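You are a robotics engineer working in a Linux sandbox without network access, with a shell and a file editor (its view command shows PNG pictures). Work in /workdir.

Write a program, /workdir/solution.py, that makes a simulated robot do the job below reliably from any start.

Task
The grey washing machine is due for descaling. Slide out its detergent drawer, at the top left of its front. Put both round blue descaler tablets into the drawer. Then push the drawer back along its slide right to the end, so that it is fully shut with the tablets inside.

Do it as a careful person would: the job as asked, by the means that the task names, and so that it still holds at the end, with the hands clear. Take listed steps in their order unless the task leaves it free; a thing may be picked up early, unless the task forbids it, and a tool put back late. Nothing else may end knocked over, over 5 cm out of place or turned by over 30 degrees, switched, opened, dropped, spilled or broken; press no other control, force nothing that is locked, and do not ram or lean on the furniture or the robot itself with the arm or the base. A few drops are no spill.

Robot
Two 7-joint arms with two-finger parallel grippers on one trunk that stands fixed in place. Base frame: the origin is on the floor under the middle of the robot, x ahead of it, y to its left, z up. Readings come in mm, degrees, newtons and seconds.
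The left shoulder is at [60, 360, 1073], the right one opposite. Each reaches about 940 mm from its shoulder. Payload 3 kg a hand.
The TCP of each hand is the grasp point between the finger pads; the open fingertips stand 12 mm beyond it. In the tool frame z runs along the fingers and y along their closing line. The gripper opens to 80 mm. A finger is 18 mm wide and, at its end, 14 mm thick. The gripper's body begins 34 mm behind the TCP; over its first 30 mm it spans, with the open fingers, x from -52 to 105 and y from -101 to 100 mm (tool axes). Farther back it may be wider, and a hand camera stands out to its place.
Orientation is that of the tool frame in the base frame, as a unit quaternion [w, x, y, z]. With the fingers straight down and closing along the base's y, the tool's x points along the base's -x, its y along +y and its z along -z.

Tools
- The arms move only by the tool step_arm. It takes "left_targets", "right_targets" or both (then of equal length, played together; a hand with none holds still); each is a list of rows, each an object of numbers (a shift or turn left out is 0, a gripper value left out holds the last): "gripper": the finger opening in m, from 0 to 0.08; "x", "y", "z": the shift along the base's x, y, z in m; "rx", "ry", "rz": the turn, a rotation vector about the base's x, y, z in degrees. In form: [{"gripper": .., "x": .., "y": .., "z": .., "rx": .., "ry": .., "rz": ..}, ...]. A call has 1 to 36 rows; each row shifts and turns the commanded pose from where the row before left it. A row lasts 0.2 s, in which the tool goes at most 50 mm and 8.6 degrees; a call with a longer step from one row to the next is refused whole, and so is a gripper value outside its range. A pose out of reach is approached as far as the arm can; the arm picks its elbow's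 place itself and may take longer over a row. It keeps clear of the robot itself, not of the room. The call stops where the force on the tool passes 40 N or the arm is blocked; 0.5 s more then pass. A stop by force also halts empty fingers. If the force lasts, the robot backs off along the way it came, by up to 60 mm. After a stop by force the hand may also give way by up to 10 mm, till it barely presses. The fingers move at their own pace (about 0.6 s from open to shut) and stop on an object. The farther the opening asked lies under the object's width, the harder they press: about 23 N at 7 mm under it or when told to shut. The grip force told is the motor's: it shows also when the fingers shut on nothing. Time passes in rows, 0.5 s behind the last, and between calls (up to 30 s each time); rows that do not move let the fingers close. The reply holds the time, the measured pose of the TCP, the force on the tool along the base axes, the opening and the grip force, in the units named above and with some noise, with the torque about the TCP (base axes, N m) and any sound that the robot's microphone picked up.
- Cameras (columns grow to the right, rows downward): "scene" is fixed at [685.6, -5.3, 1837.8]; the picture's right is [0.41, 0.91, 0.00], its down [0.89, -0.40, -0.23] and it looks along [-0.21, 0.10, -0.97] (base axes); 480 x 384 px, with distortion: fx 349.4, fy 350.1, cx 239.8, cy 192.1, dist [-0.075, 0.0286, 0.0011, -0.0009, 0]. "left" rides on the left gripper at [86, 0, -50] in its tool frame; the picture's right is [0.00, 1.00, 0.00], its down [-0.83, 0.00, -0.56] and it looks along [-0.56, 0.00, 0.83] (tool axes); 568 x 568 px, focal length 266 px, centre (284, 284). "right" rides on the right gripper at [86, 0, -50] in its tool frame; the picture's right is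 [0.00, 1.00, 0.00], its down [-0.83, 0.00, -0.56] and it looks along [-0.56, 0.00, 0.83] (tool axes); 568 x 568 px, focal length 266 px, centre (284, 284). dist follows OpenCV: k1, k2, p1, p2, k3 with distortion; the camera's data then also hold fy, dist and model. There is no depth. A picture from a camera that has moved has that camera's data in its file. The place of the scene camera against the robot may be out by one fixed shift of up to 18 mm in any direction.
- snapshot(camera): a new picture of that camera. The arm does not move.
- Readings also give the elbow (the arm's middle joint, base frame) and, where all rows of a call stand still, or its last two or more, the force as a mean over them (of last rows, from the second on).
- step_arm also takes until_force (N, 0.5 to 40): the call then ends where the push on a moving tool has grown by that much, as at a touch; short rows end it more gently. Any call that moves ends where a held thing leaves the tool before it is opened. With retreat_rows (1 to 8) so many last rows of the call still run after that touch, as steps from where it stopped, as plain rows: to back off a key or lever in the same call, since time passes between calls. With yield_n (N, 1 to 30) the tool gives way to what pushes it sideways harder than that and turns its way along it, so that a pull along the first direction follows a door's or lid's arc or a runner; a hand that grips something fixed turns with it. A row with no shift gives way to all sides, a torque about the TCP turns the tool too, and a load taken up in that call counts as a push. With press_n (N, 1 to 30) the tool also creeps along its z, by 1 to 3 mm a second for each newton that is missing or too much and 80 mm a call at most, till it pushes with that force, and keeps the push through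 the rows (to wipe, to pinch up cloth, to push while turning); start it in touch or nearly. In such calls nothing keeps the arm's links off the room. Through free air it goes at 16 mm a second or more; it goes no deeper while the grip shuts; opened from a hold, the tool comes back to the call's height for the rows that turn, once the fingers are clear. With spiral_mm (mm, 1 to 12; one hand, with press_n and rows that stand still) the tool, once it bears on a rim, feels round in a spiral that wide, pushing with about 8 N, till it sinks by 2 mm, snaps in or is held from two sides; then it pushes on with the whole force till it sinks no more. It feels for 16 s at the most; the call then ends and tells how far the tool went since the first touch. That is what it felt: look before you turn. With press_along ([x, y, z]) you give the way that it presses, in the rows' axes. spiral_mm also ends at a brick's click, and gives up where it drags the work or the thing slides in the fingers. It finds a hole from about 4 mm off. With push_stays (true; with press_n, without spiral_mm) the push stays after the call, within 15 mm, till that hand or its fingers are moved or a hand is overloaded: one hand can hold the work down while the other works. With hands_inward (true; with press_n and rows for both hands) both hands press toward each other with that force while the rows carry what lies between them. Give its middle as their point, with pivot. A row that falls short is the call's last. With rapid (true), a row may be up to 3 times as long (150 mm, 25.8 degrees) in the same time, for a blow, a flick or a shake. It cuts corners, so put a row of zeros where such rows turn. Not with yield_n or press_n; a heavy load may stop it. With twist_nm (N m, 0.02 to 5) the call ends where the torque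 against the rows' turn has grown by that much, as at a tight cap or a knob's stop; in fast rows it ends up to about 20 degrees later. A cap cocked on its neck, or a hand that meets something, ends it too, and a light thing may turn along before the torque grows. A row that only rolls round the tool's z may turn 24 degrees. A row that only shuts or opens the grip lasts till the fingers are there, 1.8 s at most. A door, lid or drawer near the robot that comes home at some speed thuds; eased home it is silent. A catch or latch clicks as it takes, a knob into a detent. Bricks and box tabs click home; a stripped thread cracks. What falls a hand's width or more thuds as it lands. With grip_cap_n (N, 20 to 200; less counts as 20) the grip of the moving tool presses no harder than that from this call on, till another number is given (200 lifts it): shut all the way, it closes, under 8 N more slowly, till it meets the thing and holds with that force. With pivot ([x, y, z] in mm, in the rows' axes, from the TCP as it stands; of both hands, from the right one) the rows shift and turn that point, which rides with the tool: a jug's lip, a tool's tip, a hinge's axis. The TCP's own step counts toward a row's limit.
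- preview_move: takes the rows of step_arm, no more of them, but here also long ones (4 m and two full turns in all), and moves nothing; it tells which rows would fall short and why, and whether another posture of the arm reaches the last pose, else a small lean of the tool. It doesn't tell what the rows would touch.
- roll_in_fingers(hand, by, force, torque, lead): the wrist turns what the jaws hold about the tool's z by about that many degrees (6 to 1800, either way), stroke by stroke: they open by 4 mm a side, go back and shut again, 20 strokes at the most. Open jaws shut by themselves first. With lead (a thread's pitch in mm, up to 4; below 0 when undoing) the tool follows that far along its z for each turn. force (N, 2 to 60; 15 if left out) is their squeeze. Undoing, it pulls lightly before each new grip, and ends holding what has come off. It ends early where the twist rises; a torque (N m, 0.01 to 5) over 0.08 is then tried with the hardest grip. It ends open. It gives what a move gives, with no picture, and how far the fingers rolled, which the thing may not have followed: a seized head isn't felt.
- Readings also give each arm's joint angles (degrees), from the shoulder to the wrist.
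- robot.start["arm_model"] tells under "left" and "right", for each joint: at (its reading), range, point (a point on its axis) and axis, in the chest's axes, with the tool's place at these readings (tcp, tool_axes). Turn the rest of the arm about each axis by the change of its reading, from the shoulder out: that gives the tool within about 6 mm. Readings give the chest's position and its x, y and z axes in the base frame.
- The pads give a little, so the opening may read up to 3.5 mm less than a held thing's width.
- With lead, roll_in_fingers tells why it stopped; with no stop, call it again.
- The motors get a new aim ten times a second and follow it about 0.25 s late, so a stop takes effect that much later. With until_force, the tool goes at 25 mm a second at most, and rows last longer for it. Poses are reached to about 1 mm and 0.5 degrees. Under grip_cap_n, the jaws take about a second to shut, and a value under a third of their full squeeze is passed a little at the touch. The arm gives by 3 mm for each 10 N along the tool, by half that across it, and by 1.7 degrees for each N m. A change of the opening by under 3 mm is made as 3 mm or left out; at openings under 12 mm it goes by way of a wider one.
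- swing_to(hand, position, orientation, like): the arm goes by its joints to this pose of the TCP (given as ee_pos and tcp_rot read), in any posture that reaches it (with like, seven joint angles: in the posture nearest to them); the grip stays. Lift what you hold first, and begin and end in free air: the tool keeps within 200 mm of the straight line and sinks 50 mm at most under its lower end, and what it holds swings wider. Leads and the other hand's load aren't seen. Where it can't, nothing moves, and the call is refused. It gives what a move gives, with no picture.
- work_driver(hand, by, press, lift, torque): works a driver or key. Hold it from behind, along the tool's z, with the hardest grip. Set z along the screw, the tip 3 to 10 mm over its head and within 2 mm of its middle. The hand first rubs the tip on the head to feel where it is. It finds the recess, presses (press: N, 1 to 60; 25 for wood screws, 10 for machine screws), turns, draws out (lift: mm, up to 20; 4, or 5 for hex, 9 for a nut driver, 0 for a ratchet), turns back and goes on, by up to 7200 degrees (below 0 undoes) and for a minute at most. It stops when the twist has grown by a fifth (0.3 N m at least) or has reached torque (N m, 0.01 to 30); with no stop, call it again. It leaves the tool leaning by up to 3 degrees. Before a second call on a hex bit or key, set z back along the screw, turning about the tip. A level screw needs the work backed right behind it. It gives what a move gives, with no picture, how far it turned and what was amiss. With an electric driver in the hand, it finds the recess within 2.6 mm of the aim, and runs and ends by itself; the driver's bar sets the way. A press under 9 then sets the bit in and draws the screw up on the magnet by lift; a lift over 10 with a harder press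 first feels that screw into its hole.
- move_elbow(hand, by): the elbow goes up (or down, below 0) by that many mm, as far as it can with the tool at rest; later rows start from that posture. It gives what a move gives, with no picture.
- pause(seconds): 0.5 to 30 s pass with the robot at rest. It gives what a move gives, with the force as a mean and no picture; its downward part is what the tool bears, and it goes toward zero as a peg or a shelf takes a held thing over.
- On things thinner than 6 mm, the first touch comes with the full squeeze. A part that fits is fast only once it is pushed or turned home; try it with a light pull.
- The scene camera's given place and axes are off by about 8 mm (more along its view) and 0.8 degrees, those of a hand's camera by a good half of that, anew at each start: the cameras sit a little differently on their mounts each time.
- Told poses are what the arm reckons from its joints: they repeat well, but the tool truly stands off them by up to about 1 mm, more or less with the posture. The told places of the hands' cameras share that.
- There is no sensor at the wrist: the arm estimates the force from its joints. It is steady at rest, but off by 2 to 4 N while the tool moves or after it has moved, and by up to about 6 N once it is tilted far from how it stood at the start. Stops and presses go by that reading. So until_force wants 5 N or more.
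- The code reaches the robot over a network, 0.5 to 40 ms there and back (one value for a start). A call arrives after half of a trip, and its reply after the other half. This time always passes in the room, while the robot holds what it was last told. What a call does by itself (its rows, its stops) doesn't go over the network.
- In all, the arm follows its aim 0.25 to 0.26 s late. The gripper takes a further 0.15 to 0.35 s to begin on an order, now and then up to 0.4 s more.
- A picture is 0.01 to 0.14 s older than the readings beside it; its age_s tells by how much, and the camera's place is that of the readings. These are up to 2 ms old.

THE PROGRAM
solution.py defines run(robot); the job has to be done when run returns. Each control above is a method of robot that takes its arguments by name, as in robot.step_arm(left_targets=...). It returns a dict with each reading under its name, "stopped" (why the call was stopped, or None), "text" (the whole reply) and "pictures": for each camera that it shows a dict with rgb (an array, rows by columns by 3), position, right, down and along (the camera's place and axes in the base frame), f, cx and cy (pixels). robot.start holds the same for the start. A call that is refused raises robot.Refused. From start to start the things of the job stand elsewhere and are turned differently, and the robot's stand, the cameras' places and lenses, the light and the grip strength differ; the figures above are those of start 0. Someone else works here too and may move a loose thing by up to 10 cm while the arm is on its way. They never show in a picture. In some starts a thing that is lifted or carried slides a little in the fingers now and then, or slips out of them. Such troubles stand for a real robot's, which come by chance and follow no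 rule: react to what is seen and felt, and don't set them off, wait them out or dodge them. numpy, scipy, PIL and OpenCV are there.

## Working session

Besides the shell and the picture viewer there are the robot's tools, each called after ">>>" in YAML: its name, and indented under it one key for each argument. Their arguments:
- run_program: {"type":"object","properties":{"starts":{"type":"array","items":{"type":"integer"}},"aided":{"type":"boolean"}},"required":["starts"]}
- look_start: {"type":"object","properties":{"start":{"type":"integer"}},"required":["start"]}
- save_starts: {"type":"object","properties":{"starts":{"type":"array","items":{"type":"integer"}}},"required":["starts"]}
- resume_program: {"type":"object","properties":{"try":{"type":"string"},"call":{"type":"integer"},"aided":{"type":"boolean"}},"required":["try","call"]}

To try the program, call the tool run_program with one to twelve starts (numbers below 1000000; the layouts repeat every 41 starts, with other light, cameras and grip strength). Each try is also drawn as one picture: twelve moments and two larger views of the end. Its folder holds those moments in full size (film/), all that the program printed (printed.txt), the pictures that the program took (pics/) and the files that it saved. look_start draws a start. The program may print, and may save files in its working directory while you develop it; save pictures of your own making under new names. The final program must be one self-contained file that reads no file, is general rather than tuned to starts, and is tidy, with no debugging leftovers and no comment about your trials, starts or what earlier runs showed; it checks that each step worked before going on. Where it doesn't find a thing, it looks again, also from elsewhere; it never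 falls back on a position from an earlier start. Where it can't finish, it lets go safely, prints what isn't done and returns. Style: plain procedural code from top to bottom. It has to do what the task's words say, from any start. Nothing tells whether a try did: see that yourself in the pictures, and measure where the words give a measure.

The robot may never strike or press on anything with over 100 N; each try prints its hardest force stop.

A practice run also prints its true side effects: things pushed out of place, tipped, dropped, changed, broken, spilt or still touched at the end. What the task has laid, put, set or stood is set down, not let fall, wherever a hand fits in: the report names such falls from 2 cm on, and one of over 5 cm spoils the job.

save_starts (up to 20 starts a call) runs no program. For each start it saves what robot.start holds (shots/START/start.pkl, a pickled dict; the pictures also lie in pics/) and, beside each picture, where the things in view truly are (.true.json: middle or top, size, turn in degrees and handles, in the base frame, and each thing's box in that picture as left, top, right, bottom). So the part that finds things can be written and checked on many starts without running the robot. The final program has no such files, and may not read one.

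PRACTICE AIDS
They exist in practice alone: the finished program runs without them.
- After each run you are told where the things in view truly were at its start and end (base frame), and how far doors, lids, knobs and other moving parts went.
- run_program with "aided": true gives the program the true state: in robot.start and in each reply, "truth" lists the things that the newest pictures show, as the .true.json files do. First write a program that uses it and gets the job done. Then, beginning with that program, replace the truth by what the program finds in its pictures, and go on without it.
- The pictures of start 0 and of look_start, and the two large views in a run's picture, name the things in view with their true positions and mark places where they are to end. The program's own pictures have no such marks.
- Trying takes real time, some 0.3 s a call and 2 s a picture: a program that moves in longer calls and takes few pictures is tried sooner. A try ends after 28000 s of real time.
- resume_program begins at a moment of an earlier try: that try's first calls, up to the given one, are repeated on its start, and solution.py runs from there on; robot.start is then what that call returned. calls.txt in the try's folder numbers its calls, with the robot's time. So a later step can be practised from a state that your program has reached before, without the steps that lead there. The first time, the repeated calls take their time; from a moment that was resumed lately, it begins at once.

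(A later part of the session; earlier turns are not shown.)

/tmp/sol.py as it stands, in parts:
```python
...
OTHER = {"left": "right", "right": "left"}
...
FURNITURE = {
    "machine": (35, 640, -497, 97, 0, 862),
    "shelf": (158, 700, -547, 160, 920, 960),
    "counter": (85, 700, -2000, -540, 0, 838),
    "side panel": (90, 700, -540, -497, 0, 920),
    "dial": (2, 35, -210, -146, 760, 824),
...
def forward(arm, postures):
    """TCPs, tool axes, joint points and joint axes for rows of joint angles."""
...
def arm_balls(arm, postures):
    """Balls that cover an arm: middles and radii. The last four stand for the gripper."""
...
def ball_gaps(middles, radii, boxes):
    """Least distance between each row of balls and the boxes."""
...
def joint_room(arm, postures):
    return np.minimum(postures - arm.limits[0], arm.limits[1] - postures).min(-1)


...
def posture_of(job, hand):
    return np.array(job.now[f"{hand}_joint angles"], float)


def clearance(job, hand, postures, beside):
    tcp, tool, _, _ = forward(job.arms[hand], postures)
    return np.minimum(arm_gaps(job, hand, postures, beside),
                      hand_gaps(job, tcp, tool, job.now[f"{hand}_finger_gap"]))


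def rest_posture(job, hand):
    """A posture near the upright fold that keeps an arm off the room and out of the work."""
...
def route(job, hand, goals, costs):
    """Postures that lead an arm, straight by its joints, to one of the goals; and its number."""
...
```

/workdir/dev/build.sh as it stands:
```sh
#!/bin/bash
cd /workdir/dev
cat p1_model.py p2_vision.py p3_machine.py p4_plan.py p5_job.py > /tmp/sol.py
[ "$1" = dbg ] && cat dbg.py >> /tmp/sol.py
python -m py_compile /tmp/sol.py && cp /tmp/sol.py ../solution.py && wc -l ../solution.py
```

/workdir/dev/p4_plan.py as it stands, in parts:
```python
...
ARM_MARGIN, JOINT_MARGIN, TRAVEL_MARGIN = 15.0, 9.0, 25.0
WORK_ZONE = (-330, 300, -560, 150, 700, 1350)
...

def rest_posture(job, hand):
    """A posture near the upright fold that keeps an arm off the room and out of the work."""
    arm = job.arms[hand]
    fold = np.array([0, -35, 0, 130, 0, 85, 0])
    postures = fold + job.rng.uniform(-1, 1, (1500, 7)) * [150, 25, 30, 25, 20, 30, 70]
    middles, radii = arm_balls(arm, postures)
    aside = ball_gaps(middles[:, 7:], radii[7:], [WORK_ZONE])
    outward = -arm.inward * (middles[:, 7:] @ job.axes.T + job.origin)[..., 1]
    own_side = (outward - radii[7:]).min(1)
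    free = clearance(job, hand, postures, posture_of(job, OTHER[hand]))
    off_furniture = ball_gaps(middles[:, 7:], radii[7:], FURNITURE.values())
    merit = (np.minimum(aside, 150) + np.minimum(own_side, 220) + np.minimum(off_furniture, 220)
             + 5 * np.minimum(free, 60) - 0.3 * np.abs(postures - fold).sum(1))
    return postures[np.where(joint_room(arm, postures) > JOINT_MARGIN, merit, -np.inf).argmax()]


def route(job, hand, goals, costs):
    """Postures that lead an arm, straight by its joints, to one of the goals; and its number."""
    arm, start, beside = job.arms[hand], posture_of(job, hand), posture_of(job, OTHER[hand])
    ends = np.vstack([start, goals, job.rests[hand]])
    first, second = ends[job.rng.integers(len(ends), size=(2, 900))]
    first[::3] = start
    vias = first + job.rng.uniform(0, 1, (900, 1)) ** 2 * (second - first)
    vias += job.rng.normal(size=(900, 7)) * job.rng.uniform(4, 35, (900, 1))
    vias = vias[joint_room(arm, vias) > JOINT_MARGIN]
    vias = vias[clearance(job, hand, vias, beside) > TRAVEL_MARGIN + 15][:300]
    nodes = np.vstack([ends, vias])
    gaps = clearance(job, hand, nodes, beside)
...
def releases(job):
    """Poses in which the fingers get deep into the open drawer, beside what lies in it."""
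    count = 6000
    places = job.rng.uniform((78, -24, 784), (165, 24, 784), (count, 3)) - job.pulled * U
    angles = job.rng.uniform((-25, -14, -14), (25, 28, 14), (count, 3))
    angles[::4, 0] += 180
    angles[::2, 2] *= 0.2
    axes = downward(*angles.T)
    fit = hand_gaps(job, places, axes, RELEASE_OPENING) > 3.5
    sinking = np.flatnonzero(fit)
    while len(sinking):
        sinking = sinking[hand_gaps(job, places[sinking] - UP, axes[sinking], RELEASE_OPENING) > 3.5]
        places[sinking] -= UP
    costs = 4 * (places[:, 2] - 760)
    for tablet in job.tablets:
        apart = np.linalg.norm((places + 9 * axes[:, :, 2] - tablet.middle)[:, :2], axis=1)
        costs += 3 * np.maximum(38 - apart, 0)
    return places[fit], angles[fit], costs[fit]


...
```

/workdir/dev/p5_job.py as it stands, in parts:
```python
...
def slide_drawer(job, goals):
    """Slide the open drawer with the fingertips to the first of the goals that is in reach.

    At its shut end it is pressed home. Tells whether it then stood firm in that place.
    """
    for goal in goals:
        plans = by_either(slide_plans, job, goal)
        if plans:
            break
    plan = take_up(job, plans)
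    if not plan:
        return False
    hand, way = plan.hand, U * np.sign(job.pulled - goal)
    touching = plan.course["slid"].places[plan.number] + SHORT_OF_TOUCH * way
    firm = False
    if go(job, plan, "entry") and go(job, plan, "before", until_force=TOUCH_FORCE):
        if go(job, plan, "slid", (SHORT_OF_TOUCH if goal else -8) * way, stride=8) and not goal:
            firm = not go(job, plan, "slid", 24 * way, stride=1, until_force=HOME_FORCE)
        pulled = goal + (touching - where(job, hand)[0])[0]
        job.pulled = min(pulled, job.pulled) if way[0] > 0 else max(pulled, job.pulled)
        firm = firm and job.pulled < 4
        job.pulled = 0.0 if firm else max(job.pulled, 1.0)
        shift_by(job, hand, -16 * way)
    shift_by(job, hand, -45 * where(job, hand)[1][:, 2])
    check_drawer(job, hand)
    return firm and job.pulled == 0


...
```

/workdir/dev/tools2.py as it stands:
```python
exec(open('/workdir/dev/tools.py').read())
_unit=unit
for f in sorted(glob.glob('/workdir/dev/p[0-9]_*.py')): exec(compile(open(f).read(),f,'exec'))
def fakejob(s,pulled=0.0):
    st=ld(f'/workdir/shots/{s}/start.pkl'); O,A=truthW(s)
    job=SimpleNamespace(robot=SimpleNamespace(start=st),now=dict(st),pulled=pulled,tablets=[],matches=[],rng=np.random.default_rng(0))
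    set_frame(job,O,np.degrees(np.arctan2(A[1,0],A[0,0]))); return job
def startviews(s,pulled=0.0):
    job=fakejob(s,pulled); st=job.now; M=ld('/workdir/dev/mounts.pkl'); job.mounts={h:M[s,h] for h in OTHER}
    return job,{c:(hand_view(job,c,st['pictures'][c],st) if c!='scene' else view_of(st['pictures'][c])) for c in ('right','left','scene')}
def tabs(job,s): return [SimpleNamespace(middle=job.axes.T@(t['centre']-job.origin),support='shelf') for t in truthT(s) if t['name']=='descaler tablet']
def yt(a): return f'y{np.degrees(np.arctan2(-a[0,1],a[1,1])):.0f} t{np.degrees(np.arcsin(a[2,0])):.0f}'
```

View /workdir/runs/013_start32/film.png

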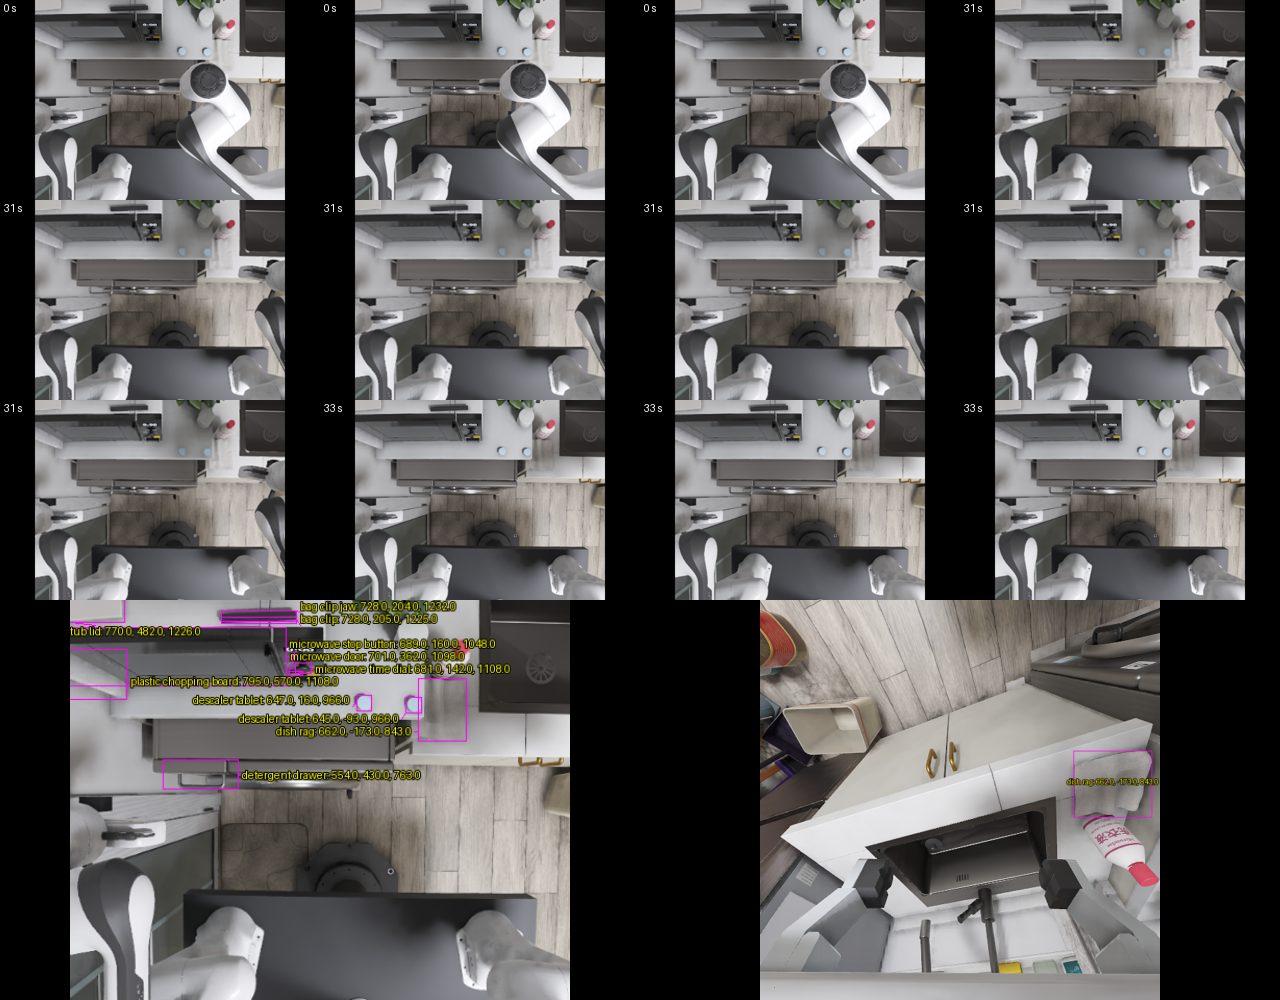

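```bash
cd /workdir && export OMP_NUM_THREADS=1 OPENBLAS_NUM_THREADS=1; cat runs/013_start32/printed.txt | head -30; cat > dev/t25.py <<'E'
exec(open('dev/tools2.py').read())
import sys
np.set_printoptions(precision=0,suppress=True,linewidth=200)
for s in (map(int,sys.argv[1:]) if sys.argv[1:] else range(41)):
    job=fakejob(s,0)
    base=job.axes.T@(-job.origin)
    line=f'{s} base{base[:2]} yaw{job.yaw:.0f}'
    job.rests={h:rest_posture(job,h) for h in OTHER}
    for h in OTHER:
        t0=time.time(); r=route(job,h,[job.rests[h]],[0])
        tcp=forward(job.arms[h],job.rests[h])[0][0]
        line+=f' | {h[0]} {job.rests[h]} {tcp} c{clearance(job,h,posture_of(job,h),posture_of(job,OTHER[h]))[0]:.0f} '+('NONE' if r[0] is None else f'{len(r[0])}')+f' {time.time()-t0:.1f}s'
    print(line,flush=True)
E
python dev/t25.py
```

```text
  [note_tablets 0.1s] frame [462.5 432. ] 0.00 shelf[ 183.6 -413. ]0.96
  [note_tablets 0.3s] frame [462.5 432. ] 0.00 shelf[ 184.4 -415.4]0.96 shelf[ 182.2 -524.2]0.95
  [handle_plans 1.0s] left none
  [handle_plans 0.6s] right none
  [handle_plans 0.5s] left none
  [handle_plans 0.5s] right none
  [handle_plans 0.5s] left none
  [handle_plans 0.6s] right none
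  [handle_plans 0.5s] left none
  [handle_plans 0.6s] right 8 cost 85 y-90 t12 l70 > y-90 t12 l70 [-105.   -50.3  791.1]
  [route 3.5s] left NONE
  [route 3.7s] left NONE
  [route 3.5s] left NONE
  [handle_plans 0.5s] left none
  [handle_plans 0.6s] right none
  [handle_plans 0.5s] left none
  [handle_plans 0.6s] right none
  [handle_plans 0.5s] left none
  [handle_plans 0.6s] right 2 cost 114 y-90 t13 l69 > y-90 t13 l69 [-119.4  -57.7  791.3]
  [route 3.5s] left NONE
  [route 3.4s] left NONE
  [route 3.5s] left NONE
  [handle_plans 0.5s] left none
  [handle_plans 0.6s] right none
  [handle_plans 0.5s] left none
  [handle_plans 0.6s] right none
  [handle_plans 0.5s] left none
  [handle_plans 0.6s] right 3 cost 111 y-90 t11 l72 > y-90 t11 l72 [-120.8  -49.5  789.5]
  [route 3.9s] left NONE
  [route 3.4s] left NONE
0 base[-512. -380.] yaw-0 | l [-15. -58.   4. 131.  17.  60.  65.] [-119.   -6. 1433.] c44 1 0.1s | r [  1. -51. -22. 149. -14.  80.   3.] [-176. -871. 1137.] c129 1 0.1s
1 base[-462. -530.] yaw-45 | l [-117.  -10.  -29.  155.   -8.   83.    6.] [-892. -287.  924.] c4 2 0.1s | r [-119.  -11.  -23.  133.   17.   99.    2.] [ -137. -1073.  1061.] c44 2 0.1s
2 base[-512. -380.] yaw-0 | l [-15. -58.   4. 131.  17.  60.  65.] [-119.   -6. 1433.] c52 1 0.1s | r [  1. -51. -22. 149. -14.  80.   3.] [-176. -871. 1137.] c66 1 0.1s
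3 base[-462. -480.] yaw-45 | l [-117.  -10.  -29.  155.   -8.   83.    6.] [-892. -237.  924.] c154 NONE 3.2s | r [-119.  -11.  -23.  133.   17.   99.    2.] [ -138. -1024.  1062.] c60 2 0.1s
4 base[-412. -480.] yaw-45 | l [-137.  -17.   -7.  150.   -7.   95.  -19.] [-849. -245.  994.] c104 NONE 3.3s | r [-119.  -11.  -23.  133.   17.   99.    2.] [  -88. -1024.  1061.] c96 2 0.1s
5 base[-462. -530.] yaw-45 | l [-117.  -10.  -29.  155.   -8.   83.    6.] [-891. -287.  924.] c119 NONE 3.1s | r [-119.  -11.  -23.  133.   17.   99.    2.] [ -137. -1073.  1062.] c106 2 0.1s
6 base[-412. -480.] yaw-45 | l [-137.  -17.   -7.  150.   -7.   95.  -19.] [-849. -245.  994.] c65 NONE 3.4s | r [-119.  -11.  -23.  133.   17.   99.    2.] [  -88. -1024.  1062.] c94 2 0.1s
7 base[-462. -430.] yaw-45 | l [-144.  -14.  -19.  125.    2.   75.  -10.] [-1082.  -340.  1120.] c61 NONE 3.5s | r [-119.  -11.  -23.  133.   17.   99.    2.] [-138. -973. 1062.] c110 2 0.1s
8 base[-462. -730.] yaw-45 | l [-13. -47. -13. 140.  -0.  97.   6.] [-589. -179. 1191.] c195 1 0.1s | r [-12. -59. -15. 149. -16.  92.  15.] [  86. -915. 1169.] c108 1 0.1s
9 base[-412. -530.] yaw-45 | l [-117.  -10.  -29.  155.   -8.   83.    6.] [-842. -287.  924.] c181 NONE 3.0s | r [-119.  -11.  -23.  133.   17.   99.    2.] [  -88. -1073.  1061.] c93 2 0.1s
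10 base[-412. -680.] yaw-45 | l [-125.  -14.    5.  137.    8.   77.   -6.] [-986. -259. 1030.] c129 2 0.1s | r [-12. -59. -15. 149. -16.  92.  15.] [ 136. -865. 1168.] c133 1 0.1s
11 base[-462. -830.] yaw-45 | l [-13. -47. -13. 140.  -0.  97.   6.] [-590. -279. 1191.] c119 1 0.1s | r [ 14. -45. -21. 142.  -2. 102. -25.] [  34. -896. 1151.] c119 1 0.1s
12 base[-412. -530.] yaw-45 | l [-117.  -10.  -29.  155.   -8.   83.    6.] [-842. -287.  924.] c109 NONE 3.1s | r [-119.  -11.  -23.  133.   17.   99.    2.] [  -88. -1073.  1062.] c25 3 0.4s
13 base[-412. -480.] yaw-45 | l [-137.  -17.   -7.  150.   -7.   95.  -19.] [-849. -245.  994.] c121 NONE 3.4s | r [-119.  -11.  -23.  133.   17.   99.    2.] [  -88. -1024.  1062.] c-10 3 0.3s
14 base[-462. -630.] yaw-45 | l [-125.  -14.    5.  137.    8.   77.   -6.] [-1036.  -209.  1030.] c154 NONE 3.0s | r [-114.  -24.   -6.  147.    1.   96.    2.] [  -91. -1080.  1037.] c154 2 0.1s
15 base[-462. -480.] yaw-45 | l [-117.  -10.  -29.  155.   -8.   83.    6.] [-892. -237.  924.] c183 NONE 3.2s | r [-119.  -11.  -23.  133.   17.   99.    2.] [ -137. -1024.  1062.] c98 2 0.1s
16 base[-412. -680.] yaw-45 | l [-125.  -14.    5.  137.    8.   77.   -6.] [-986. -259. 1030.] c190 2 0.1s | r [-12. -59. -15. 149. -16.  92.  15.] [ 136. -865. 1168.] c12 2 0.1s
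17 base[-462. -480.] yaw-45 | l [-117.  -10.  -29.  155.   -8.   83.    6.] [-892. -237.  924.] c79 NONE 3.2s | r [-119.  -11.  -23.  133.   17.   99.    2.] [ -138. -1024.  1062.] c19 2 0.2s
18 base[-462. -430.] yaw-45 | l [-144.  -14.  -19.  125.    2.   75.  -10.] [-1082.  -340.  1120.] c82 NONE 3.4s | r [-119.  -11.  -23.  133.   17.   99.    2.] [-138. -974. 1062.] c5 2 0.2s
19 base[-412. -580.] yaw-45 | l [-134.  -20.    5.  151.    6.   84.    4.] [-887. -237.  984.] c178 3 1.4s | r [-96. -21. -25. 141. -20.  82.  -6.] [  -83. -1142.  1037.] c-10 4 1.2s
20 base[-512. -781.] yaw-45 | l [ -4. -40. -19. 147.   4.  97.  -1.] [-607. -261. 1107.] c194 1 0.1s | r [  1. -51. -22. 149. -14.  80.   3.] [  73. -890. 1138.] c156 1 0.1s
21 base[-462. -830.] yaw-45 | l [-13. -47. -13. 140.  -0.  97.   6.] [-590. -279. 1191.] c195 1 0.1s | r [ 14. -45. -21. 142.  -2. 102. -25.] [  34. -896. 1151.] c190 1 0.1s
22 base[-462. -530.] yaw-45 | l [-117.  -10.  -29.  155.   -8.   83.    6.] [-892. -286.  924.] c125 NONE 2.9s | r [-119.  -11.  -23.  133.   17.   99.    2.] [ -137. -1073.  1061.] c51 2 0.1s
23 base[-412. -680.] yaw-45 | l [-125.  -14.    5.  137.    8.   77.   -6.] [-986. -259. 1030.] c157 2 0.2s | r [-12. -59. -15. 149. -16.  92.  15.] [ 136. -865. 1168.] c152 1 0.1s
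24 base[-412. -680.] yaw-45 | l [-125.  -14.    5.  137.    8.   77.   -6.] [-985. -259. 1030.] c186 2 0.1s | r [-12. -59. -15. 149. -16.  92.  15.] [ 136. -865. 1169.] c9 2 0.1s
25 base[-462. -530.] yaw-45 | l [-117.  -10.  -29.  155.   -8.   83.    6.] [-891. -286.  924.] c126 NONE 2.9s | r [-119.  -11.  -23.  133.   17.   99.    2.] [ -137. -1073.  1061.] c21 3 0.2s
26 base[-462. -530.] yaw-45 | l [-117.  -10.  -29.  155.   -8.   83.    6.] [-891. -286.  924.] c5 2 0.1s | r [-119.  -11.  -23.  133.   17.   99.    2.] [ -137. -1073.  1061.] c26 2 0.4s
27 base[-462. -830.] yaw-45 | l [-13. -47. -13. 140.  -0.  97.   6.] [-590. -279. 1191.] c188 1 0.1s | r [ 14. -45. -21. 142.  -2. 102. -25.] [  34. -896. 1152.] c194 1 0.1s
28 base[-462. -480.] yaw-45 | l [-117.  -10.  -29.  155.   -8.   83.    6.] [-892. -237.  925.] c140 NONE 2.8s | r [-119.  -11.  -23.  133.   17.   99.    2.] [ -138. -1024.  1062.] c115 2 0.1s
29 base[-561. -430.] yaw-45 | l [-117.  -10.  -29.  155.   -8.   83.    6.] [-991. -187.  924.] c181 NONE 3.1s | r [-100.  -13.  -28.  150.   -5.   94.   16.] [-241. -865.  968.] c85 2 0.1s
30 base[-412. -480.] yaw-45 | l [-137.  -17.   -7.  150.   -7.   95.  -19.] [-849. -245.  994.] c89 NONE 3.2s | r [-119.  -11.  -23.  133.   17.   99.    2.] [  -88. -1024.  1062.] c6 3 0.4s
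31 base[-412. -780.] yaw-45 | l [-28. -45. -29. 150.   3. 101.  22.] [-639. -267. 1095.] c156 1 0.1s | r [-12. -59. -15. 149. -16.  92.  15.] [ 135. -965. 1169.] c99 2 0.1s
32 base[-462. -430.] yaw-0 | l [-141.  -13.  -30.  110.  -11.   94.    0.] [-857.  -46. 1200.] c32 NONE 3.0s | r [ -7. -34.  -5. 145.  -1.  65.   8.] [ -27. -870. 1118.] c161 1 0.1s
33 base[-462. -730.] yaw-45 | l [-13. -47. -13. 140.  -0.  97.   6.] [-589. -179. 1191.] c192 1 0.1s | r [-12. -59. -15. 149. -16.  92.  15.] [  86. -915. 1169.] c80 2 0.1s
34 base[-412. -530.] yaw-45 | l [-117.  -10.  -29.  155.   -8.   83.    6.] [-841. -287.  924.] c124 NONE 3.2s | r [-119.  -11.  -23.  133.   17.   99.    2.] [  -87. -1074.  1061.] c103 2 0.1s
35 base[-512. -781.] yaw-45 | l [ -4. -40. -19. 147.   4.  97.  -1.] [-607. -261. 1107.] c195 1 0.1s | r [  1. -51. -22. 149. -14.  80.   3.] [  73. -890. 1137.] c189 1 0.1s
36 base[-412. -430.] yaw-45 | l [-144.  -14.  -19.  125.    2.   75.  -10.] [-1031.  -340.  1120.] c69 NONE 3.3s | r [-119.  -11.  -23.  133.   17.   99.    2.] [ -87. -973. 1062.] c44 2 0.3s
37 base[-412. -480.] yaw-45 | l [-137.  -17.   -7.  150.   -7.   95.  -19.] [-849. -245.  994.] c131 NONE 3.4s | r [-119.  -11.  -23.  133.   17.   99.    2.] [  -88. -1024.  1061.] c2 3 0.3s
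38 base[-412. -480.] yaw-45 | l [-137.  -17.   -7.  150.   -7.   95.  -19.] [-849. -245.  994.] c194 NONE 3.3s | r [-119.  -11.  -23.  133.   17.   99.    2.] [  -88. -1024.  1061.] c24 3 0.5s
39 base[-412. -680.] yaw-45 | l [-125.  -14.    5.  137.    8.   77.   -6.] [-986. -259. 1030.] c181 2 0.1s | r [-12. -59. -15. 149. -16.  92.  15.] [ 136. -865. 1169.] c45 1 0.1s
40 base[-412. -480.] yaw-45 | l [-137.  -17.   -7.  150.   -7.   95.  -19.] [-849. -245.  994.] c133 NONE 3.3s | r [-119.  -11.  -23.  133.   17.   99.    2.] [  -88. -1024.  1062.] c77 2 0.1s
```

```bash
cd /workdir && export OMP_NUM_THREADS=1 OPENBLAS_NUM_THREADS=1; python - <<'E'
import re
p='dev/p4_plan.py'; s=open(p).read()
old=s[s.index('def rest_posture'):s.index('def route')]
new='''def rest_posture(job, hand):
    """A posture near the upright fold that an arm can get to, off the room and out of the work."""
    arm = job.arms[hand]
    fold = np.array([0, -35, 0, 130, 0, 85, 0])
    postures = fold + job.rng.uniform(-1, 1, (3000, 7)) * [55, 25, 30, 25, 20, 30, 70]
    postures = postures[joint_room(arm, postures) > JOINT_MARGIN]
    middles, radii = arm_balls(arm, postures)
    aside = ball_gaps(middles[:, 7:], radii[7:], [WORK_ZONE])
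    outward = -arm.inward * (middles[:, 7:] @ job.axes.T + job.origin)[..., 1]
    own_side = (outward - radii[7:]).min(1)
    free = clearance(job, hand, postures, posture_of(job, OTHER[hand]))
    off_furniture = ball_gaps(middles[:, 7:], radii[7:], FURNITURE.values())
    merit = (np.minimum(aside, 150) + np.minimum(own_side, 220) + np.minimum(off_furniture, 220)
             + 5 * np.minimum(free, 60) - 0.3 * np.abs(postures - fold).sum(1))
    best = np.argsort(-merit)[:20]
    path, _ = route(job, hand, postures[best], merit.max() - merit[best])
    return posture_of(job, hand) if path is None else path[-1]


'''
s=s.replace(old,new).replace("ends = np.vstack([start, goals, job.rests[hand]])","ends = np.vstack([start, goals, job.rests.get(hand, start)])")
open(p,'w').write(s)
p='dev/tools2.py'; s=open(p).read()
s=s.replace("matches=[],rng","matches=[],rests={},rng"); open(p,'w').write(s)
E
sed -i 's/c{clearance(job,h,posture_of(job,h),posture_of(job,OTHER\[h\]))\[0\]:.0f} /c{clearance(job,h,posture_of(job,h),posture_of(job,OTHER[h]))[0]:.0f}>{clearance(job,h,job.rests[h],job.rests[OTHER[h]])[0]:.0f} /' dev/t25.py; python dev/t25.py
```

```text
0 base[-512. -380.] yaw-0 | l [ -3. -54.   1. 128.  12.  67. -20.] [-116.  -40. 1412.] c44>65 1 0.1s | r [ -1. -33. -29. 137.  13.  92.   1.] [-149. -853. 1142.] c129>183 1 0.1s
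1 base[-462. -530.] yaw-45 | l [ -6. -60.  -3. 130.   2. 112. -58.] [-562.  -90. 1296.] c4>118 1 0.1s | r [-21. -52. -27. 141. -18. 110. -43.] [  52. -826. 1164.] c44>114 1 0.1s
2 base[-512. -380.] yaw-0 | l [ -3. -54.   1. 128.  12.  67. -20.] [-116.  -40. 1412.] c52>65 1 0.1s | r [ -1. -33. -29. 137.  13.  92.   1.] [-149. -853. 1142.] c66>183 1 0.1s
3 base[-462. -480.] yaw-45 | l [ -6. -60.  -3. 130.   2. 112. -58.] [-562.  -40. 1297.] c154>83 1 0.1s | r [-21. -52. -27. 141. -18. 110. -43.] [  52. -777. 1164.] c60>114 1 0.1s
4 base[-412. -480.] yaw-45 | l [ -6. -60.  -3. 130.   2. 112. -58.] [-512.  -40. 1297.] c104>82 1 0.1s | r [-23. -57. -29. 128.  -4.  93. -42.] [ 168. -780. 1299.] c96>136 1 0.1s
5 base[-462. -530.] yaw-45 | l [ -6. -60.  -3. 130.   2. 112. -58.] [-562.  -90. 1297.] c119>117 1 0.1s | r [-21. -52. -27. 141. -18. 110. -43.] [  52. -826. 1164.] c106>114 1 0.1s
6 base[-412. -480.] yaw-45 | l [ -6. -60.  -3. 130.   2. 112. -58.] [-512.  -40. 1297.] c65>82 2 0.1s | r [-23. -57. -29. 128.  -4.  93. -42.] [ 168. -780. 1299.] c94>136 1 0.1s
7 base[-462. -430.] yaw-45 | l [ -4. -58.  -4. 124.   8. 102.  46.] [-527.   33. 1362.] c61>61 2 0.1s | r [-21. -52. -27. 141. -18. 110. -43.] [  52. -727. 1164.] c110>114 1 0.1s
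8 base[-462. -730.] yaw-45 | l [ -5. -59. -15. 149. -16.  92.  15.] [-613. -189. 1169.] c195>118 1 0.1s | r [ -5. -56.  -5. 154.  -5.  95.  -1.] [  20. -834. 1125.] c108>93 1 0.1s
9 base[-412. -530.] yaw-45 | l [ -6. -60.  -3. 130.   2. 112. -58.] [-512.  -90. 1297.] c181>118 1 0.1s | r [-33. -49. -30. 129.  -7.  95.   7.] [ 167. -881. 1246.] c93>149 1 0.1s
10 base[-412. -680.] yaw-45 | l [-17. -59. -12. 147. -13. 105.  61.] [-618. -179. 1174.] c129>107 1 0.1s | r [ -8. -58. -20. 143. -10. 109.  49.] [  87. -875. 1189.] c133>110 1 0.1s
11 base[-462. -830.] yaw-45 | l [-16. -45. -25. 135.   6.  93.  -4.] [-640. -232. 1207.] c119>184 1 0.1s | r [ -3. -45.   2. 144.  -9.  79.   7.] [  86. -840. 1175.] c119>185 1 0.1s
12 base[-412. -530.] yaw-45 | l [ -6. -60.  -3. 130.   2. 112. -58.] [-512.  -90. 1297.] c109>117 1 0.1s | r [-33. -49. -30. 129.  -7.  95.   7.] [ 167. -881. 1246.] c25>149 1 0.1s
13 base[-412. -480.] yaw-45 | l [ -6. -60.  -3. 130.   2. 112. -58.] [-512.  -40. 1297.] c121>83 1 0.1s | r [-23. -57. -29. 128.  -4.  93. -42.] [ 168. -780. 1299.] c-10>136 1 0.1s
14 base[-462. -630.] yaw-45 | l [ 21. -56. -13. 139. -10. 113.  -8.] [-549. -182. 1212.] c154>126 1 0.1s | r [-20. -60. -28. 149.   6.  91.  -7.] [  81. -822. 1174.] c154>112 1 0.1s
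15 base[-462. -480.] yaw-45 | l [ -6. -60.  -3. 130.   2. 112. -58.] [-562.  -40. 1297.] c183>82 1 0.1s | r [-21. -52. -27. 141. -18. 110. -43.] [  52. -777. 1164.] c98>114 1 0.1s
16 base[-412. -680.] yaw-45 | l [-17. -59. -12. 147. -13. 105.  61.] [-618. -179. 1174.] c190>107 1 0.1s | r [ -8. -58. -20. 143. -10. 109.  49.] [  87. -875. 1189.] c12>111 1 0.1s
17 base[-462. -480.] yaw-45 | l [ -6. -60.  -3. 130.   2. 112. -58.] [-562.  -40. 1297.] c79>82 2 0.1s | r [-21. -52. -27. 141. -18. 110. -43.] [  52. -777. 1164.] c19>114 1 0.1s
18 base[-462. -430.] yaw-45 | l [ -4. -58.  -4. 124.   8. 102.  46.] [-527.   32. 1362.] c82>61 1 0.1s | r [-21. -52. -27. 141. -18. 110. -43.] [  52. -727. 1164.] c5>114 1 0.1s
19 base[-412. -580.] yaw-45 | l [  0. -52. -19. 125. -14. 107.  32.] [-595.  -19. 1298.] c178>115 1 0.1s | r [-20. -60. -28. 149.   6.  91.  -7.] [ 131. -772. 1174.] c-10>112 2 0.3s
20 base[-512. -781.] yaw-45 | l [ -5. -47. -13. 140.  -0.  97.   6.] [-604. -244. 1191.] c194>167 1 0.1s | r [ -1. -43. -17. 137.  -9. 105.  -3.] [  32. -911. 1178.] c156>158 1 0.1s
21 base[-462. -830.] yaw-45 | l [-16. -45. -25. 135.   6.  93.  -4.] [-640. -232. 1207.] c195>184 1 0.1s | r [ -3. -45.   2. 144.  -9.  79.   7.] [  86. -840. 1175.] c190>185 1 0.1s
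22 base[-462. -530.] yaw-45 | l [ -6. -60.  -3. 130.   2. 112. -58.] [-562.  -90. 1296.] c125>118 1 0.1s | r [-21. -52. -27. 141. -18. 110. -43.] [  52. -826. 1164.] c51>114 1 0.1s
23 base[-412. -680.] yaw-45 | l [-17. -59. -12. 147. -13. 105.  61.] [-618. -179. 1174.] c157>107 1 0.1s | r [ -8. -58. -20. 143. -10. 109.  49.] [  87. -875. 1188.] c152>110 1 0.1s
24 base[-412. -680.] yaw-45 | l [-17. -59. -12. 147. -13. 105.  61.] [-618. -179. 1174.] c186>107 1 0.1s | r [ -8. -58. -20. 143. -10. 109.  49.] [  87. -875. 1189.] c9>110 2 0.1s
25 base[-462. -530.] yaw-45 | l [ -6. -60.  -3. 130.   2. 112. -58.] [-562.  -90. 1297.] c126>118 1 0.1s | r [-21. -52. -27. 141. -18. 110. -43.] [  52. -826. 1164.] c21>114 1 0.1s
26 base[-462. -530.] yaw-45 | l [ -6. -60.  -3. 130.   2. 112. -58.] [-562.  -89. 1296.] c5>118 1 0.1s | r [-21. -52. -27. 141. -18. 110. -43.] [  52. -826. 1164.] c26>114 2 0.1s
27 base[-462. -830.] yaw-45 | l [-16. -45. -25. 135.   6.  93.  -4.] [-640. -233. 1207.] c188>184 1 0.1s | r [ -3. -45.   2. 144.  -9.  79.   7.] [  86. -840. 1175.] c194>185 1 0.1s
28 base[-462. -480.] yaw-45 | l [ -6. -60.  -3. 130.   2. 112. -58.] [-562.  -40. 1297.] c140>82 1 0.1s | r [-21. -52. -27. 141. -18. 110. -43.] [  52. -777. 1164.] c115>114 1 0.1s
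29 base[-561. -430.] yaw-45 | l [ 19. -58.   2. 131.   0. 114.  45.] [-604.  -64. 1282.] c181>134 1 0.1s | r [-21. -52. -27. 141. -18. 110. -43.] [ -47. -726. 1164.] c85>114 1 0.1s
30 base[-412. -480.] yaw-45 | l [ -6. -60.  -3. 130.   2. 112. -58.] [-512.  -40. 1297.] c89>82 1 0.1s | r [-23. -57. -29. 128.  -4.  93. -42.] [ 168. -780. 1299.] c6>136 1 0.1s
31 base[-412. -780.] yaw-45 | l [-16. -45. -25. 135.   6.  93.  -4.] [-590. -182. 1207.] c156>184 1 0.1s | r [  2. -48.  -2. 146.   1. 110. -12.] [  20. -855. 1149.] c99>109 1 0.1s
32 base[-462. -430.] yaw-0 | l [ -3. -54.   1. 128.  12.  67. -20.] [ -66.  -90. 1412.] c32>65 1 0.1s | r [-11. -31.  -2. 151.  -6.  83.  -6.] [-129. -872. 1041.] c161>136 1 0.1s
33 base[-462. -730.] yaw-45 | l [ -5. -59. -15. 149. -16.  92.  15.] [-613. -189. 1169.] c192>118 1 0.1s | r [ -5. -56.  -5. 154.  -5.  95.  -1.] [  20. -834. 1124.] c80>93 2 0.1s
34 base[-412. -530.] yaw-45 | l [ -6. -60.  -3. 130.   2. 112. -58.] [-512.  -90. 1297.] c124>117 1 0.1s | r [-33. -49. -30. 129.  -7.  95.   7.] [ 168. -882. 1246.] c103>149 1 0.1s
35 base[-512. -781.] yaw-45 | l [ -1. -40. -19. 147.   4.  97.  -1.] [-597. -267. 1107.] c195>122 1 0.1s | r [ -1. -43. -17. 137.  -9. 105.  -3.] [  32. -911. 1178.] c189>158 1 0.1s
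36 base[-412. -430.] yaw-45 | l [ -4. -58.  -4. 124.   8. 102.  46.] [-476.   33. 1363.] c69>61 1 0.1s | r [-23. -57. -29. 128.  -4.  93. -42.] [ 169. -730. 1300.] c44>136 1 0.1s
37 base[-412. -480.] yaw-45 | l [ -6. -60.  -3. 130.   2. 112. -58.] [-512.  -40. 1297.] c131>82 1 0.1s | r [-23. -57. -29. 128.  -4.  93. -42.] [ 168. -780. 1299.] c2>136 1 0.1s
38 base[-412. -480.] yaw-45 | l [ -6. -60.  -3. 130.   2. 112. -58.] [-512.  -40. 1297.] c194>83 1 0.1s | r [-23. -57. -29. 128.  -4.  93. -42.] [ 168. -780. 1299.] c24>136 2 0.2s
39 base[-412. -680.] yaw-45 | l [-17. -59. -12. 147. -13. 105.  61.] [-618. -179. 1174.] c181>107 1 0.1s | r [ -8. -58. -20. 143. -10. 109.  49.] [  87. -875. 1189.] c45>110 1 0.1s
40 base[-412. -480.] yaw-45 | l [ -6. -60.  -3. 130.   2. 112. -58.] [-512.  -40. 1297.] c133>82 1 0.1s | r [-23. -57. -29. 128.  -4.  93. -42.] [ 168. -780. 1299.] c77>136 1 0.1s
```

```bash
cd /workdir && export OMP_NUM_THREADS=1 OPENBLAS_NUM_THREADS=1; python - <<'E'
p='dev/p4_plan.py'; s=open(p).read()
old='''    costs = 4 * (places[:, 2] - 760)
    for tablet in job.tablets:
'''
new='''    costs = 4 * (places[:, 2] - 760)
    if all(tablet.support != "tray" for tablet in job.tablets):
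        costs += np.maximum(14 - places[:, 1], 0)
    for tablet in job.tablets:
'''
assert old in s
s=s.replace(old,new).replace('''"""Poses in which the fingers get deep into the open drawer, beside what lies in it."""''','''"""Poses in which the fingers get deep into the open drawer, beside what lies in it.

    The first tablet goes to the left, so that there is room for the second.
    """''')
open(p,'w').write(s)
p='dev/p5_job.py'; s=open(p).read()
s=s.replace('24 * way, stride=1, until_force','34 * way, stride=1.25, until_force')
open(p,'w').write(s)
E
(python dev/t22.py 32 0 2 29 > /tmp/a.txt 2>&1 &) ; python dev/t17.py 1 8 11 32 0 20 7 > /tmp/b.txt 2>&1; sleep 5; cat /tmp/a.txt /tmp/b.txt
```

```text
32 [0.5 2.  0. ] 0.0 [(array([ 184.4, -415.4,  966.5]), np.float64(0.96)), (array([ 182.2, -524.2,  966.5]), np.float64(0.95))] 3.3484957218170166
[ -3.4 -54.5   0.9 128.   11.9  66.5 -19.7] (array([[ -3.4, -54.5,   0.9, 128. ,  11.9,  66.5, -19.7]]), np.int64(0)) 0.09005403518676758
[-11.  -30.8  -1.7 150.9  -6.2  82.5  -5.8] (array([[-11. , -30.8,  -1.7, 150.9,  -6.2,  82.5,  -5.8]]), np.int64(0)) 0.09029030799865723
85 [('right', 118)]
nudge [('left', 101)]
shut 0 [] 0.8498518466949463
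shut 50 [('right', 42, array([ 0.2,  0.4, -0.9]))] 0.8526763916015625
look [[8, 8], [8, 8], [8, 8], [8, 8], [8, 8]]
0 [-3.2 -0.4  0. ] -0.5 [(array([ 224.5, -507.7,  966.5]), np.float64(0.94)), (array([ 259.1, -408.9,  966.5]), np.float64(0.93))] 3.1897144317626953
[ -3.4 -54.5   0.9 128.   11.9  66.5 -19.7] (array([[ -3.4, -54.5,   0.9, 128. ,  11.9,  66.5, -19.7]]), np.int64(0)) 0.07645106315612793
[ -1.  -32.6 -29.1 137.   13.4  92.2   1.2] (array([[ -1. , -32.6, -29.1, 137. ,  13.4,  92.2,   1.2]]), np.int64(0)) 0.09467053413391113
110 [('left', 107), ('left', 122), ('right', 72), ('right', 78)]
nudge [('left', 50), ('right', 44)]
shut 0 [('right', 64, array([ 0.5,  0.1, -0.9]))] 0.9987852573394775
look [[8, 8], [8, 8], [8, 8], [8, 8], [8, 8]]
2 [-4.   1.5  0. ] 0.0 [(array([ 177.1, -477.4,  966.5]), np.float64(0.97)), (array([ 271.1, -426. ,  966.5]), np.float64(0.91))] 3.3110928535461426
[ -3.4 -54.5   0.9 128.   11.9  66.5 -19.7] (array([[ -3.4, -54.5,   0.9, 128. ,  11.9,  66.5, -19.7]]), np.int64(0)) 0.087310791015625
[ -1.  -32.6 -29.1 137.   13.4  92.2   1.2] (array([[ -1. , -32.6, -29.1, 137. ,  13.4,  92.2,   1.2]]), np.int64(0)) 0.10496139526367188
110 [('left', 106), ('left', 122), ('right', 72), ('right', 75)]
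nudge [('left', 49), ('right', 48)]
shut 0 [('right', 62, array([ 0.8,  0.5, -0.4]))] 0.9685194492340088
look [[8, 8], [8, 8], [8, 8], [8, 8], [8, 8]]
29 [ 2.6 -3.2  0. ] -45.0 [(array([ 190.1, -405.5,  966.5]), np.float64(0.98)), (array([ 267.7, -437.4,  966.5]), np.float64(0.97))] 3.3694002628326416
[ 19.  -57.7   2.3 131.4   0.5 113.6  44.9] (array([[ 19. , -57.7,   2.3, 131.4,   0.5, 113.6,  44.9]]), np.int64(0)) 0.07514405250549316
[-20.7 -52.1 -26.9 141.1 -18.3 110.4 -43. ] (array([[-20.7, -52.1, -26.9, 141.1, -18.3, 110.4, -43. ]]), np.int64(0)) 0.09338593482971191
160 [('left', 62), ('left', 70), ('right', 22), ('right', 24)]
shut 0 [('left', 43, array([ 0.5,  0. , -0.9])), ('right', 37, array([ 0.9,  0.2, -0.4]))] 1.8711307048797607
look [[0, 8], [8, 8], [8, 8], [8, 8], [0, 8]]
1 L[-674. -233.] 
   [ 185. -412.] n1673 | left 8/143 y-4 t-34>y-14 t12 z766 h899 | right 8/98 y40 t4>y-13 t9 z765 h906
   [ 247. -501.] n518 | left - | right 8/116 y-18 t-16>y-6 t8 z764 h911 22.2
8 L[-674. -433.] 
   [ 257. -354.] n0 | left - | right - | relay - | drag  left - right 8/54 y97 t-31>y97 t-31 z1017
   [ 267. -417.] n34 | left - | right - | relay 1/168 y-50 t0>y-10 t0 z875 h935 at [  92. -197.] left 8/115 y-0 t-12>y-13 t9 z765 h913 right - 15.2
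11 L[-675. -533.] 
   [ 171. -376.] n1272 | left 8/187 y9 t-30>y-2 t-5 z776 h919 | right -
   [ 221. -535.] n1005 | left 8/199 y-26 t-38>y-2 t-1 z772 h945 | right - 11.6
32 L[-402.  -70.] 
   [ 183. -523.] n2273 | left 8/114 y-43 t-6>y-2 t7 z766 h900 | right -
   [ 185. -414.] n1720 | left 8/110 y9 t-6>y-2 t7 z766 h903 | right - 20.5
0 L[-452.  -20.] 
   [ 219. -511.] n1258 | left 8/120 y-54 t-18>y-6 t3 z768 h915 | right 8/172 y-45 t-3>y1 t-2 z776 h912
   [ 254. -412.] n35 | left 8/172 y-157 t45>y12 t6 z766 h906 | right 8/234 y111 t4>y4 t-4 z776 h910 30.0
20 L[-724. -484.] 
   [ 181. -533.] n2556 | left - | right - | relay 4/97 y7 t-1>y13 t-1 z876 h941 at [  99. -294.] left 8/201 y-26 t-30>y1 t-6 z778 h949 right -
   [ 206. -385.] n777 | left - | right - | relay 8/67 y61 t-14>y3 t-14 z877 h912 at [  97. -264.] left 8/214 y-18 t-22>y5 t-10 z780 h952 right - 38.7
7 L[-674. -133.] 
   [ 175. -355.] n763 | left 8/158 y8 t-38>y-6 t3 z768 h893 | right 8/164 y42 t-18>y-4 t12 z768 h901
   [ 192. -441.] n2561 | left 8/160 y-13 t-46>y-9 t3 z768 h902 | right 8/136 y124 t6>y-6 t11 z767 h898 18.8
```

```bash
cd /workdir && dev/build.sh dbg
```

```text
1297 ../solution.py
```

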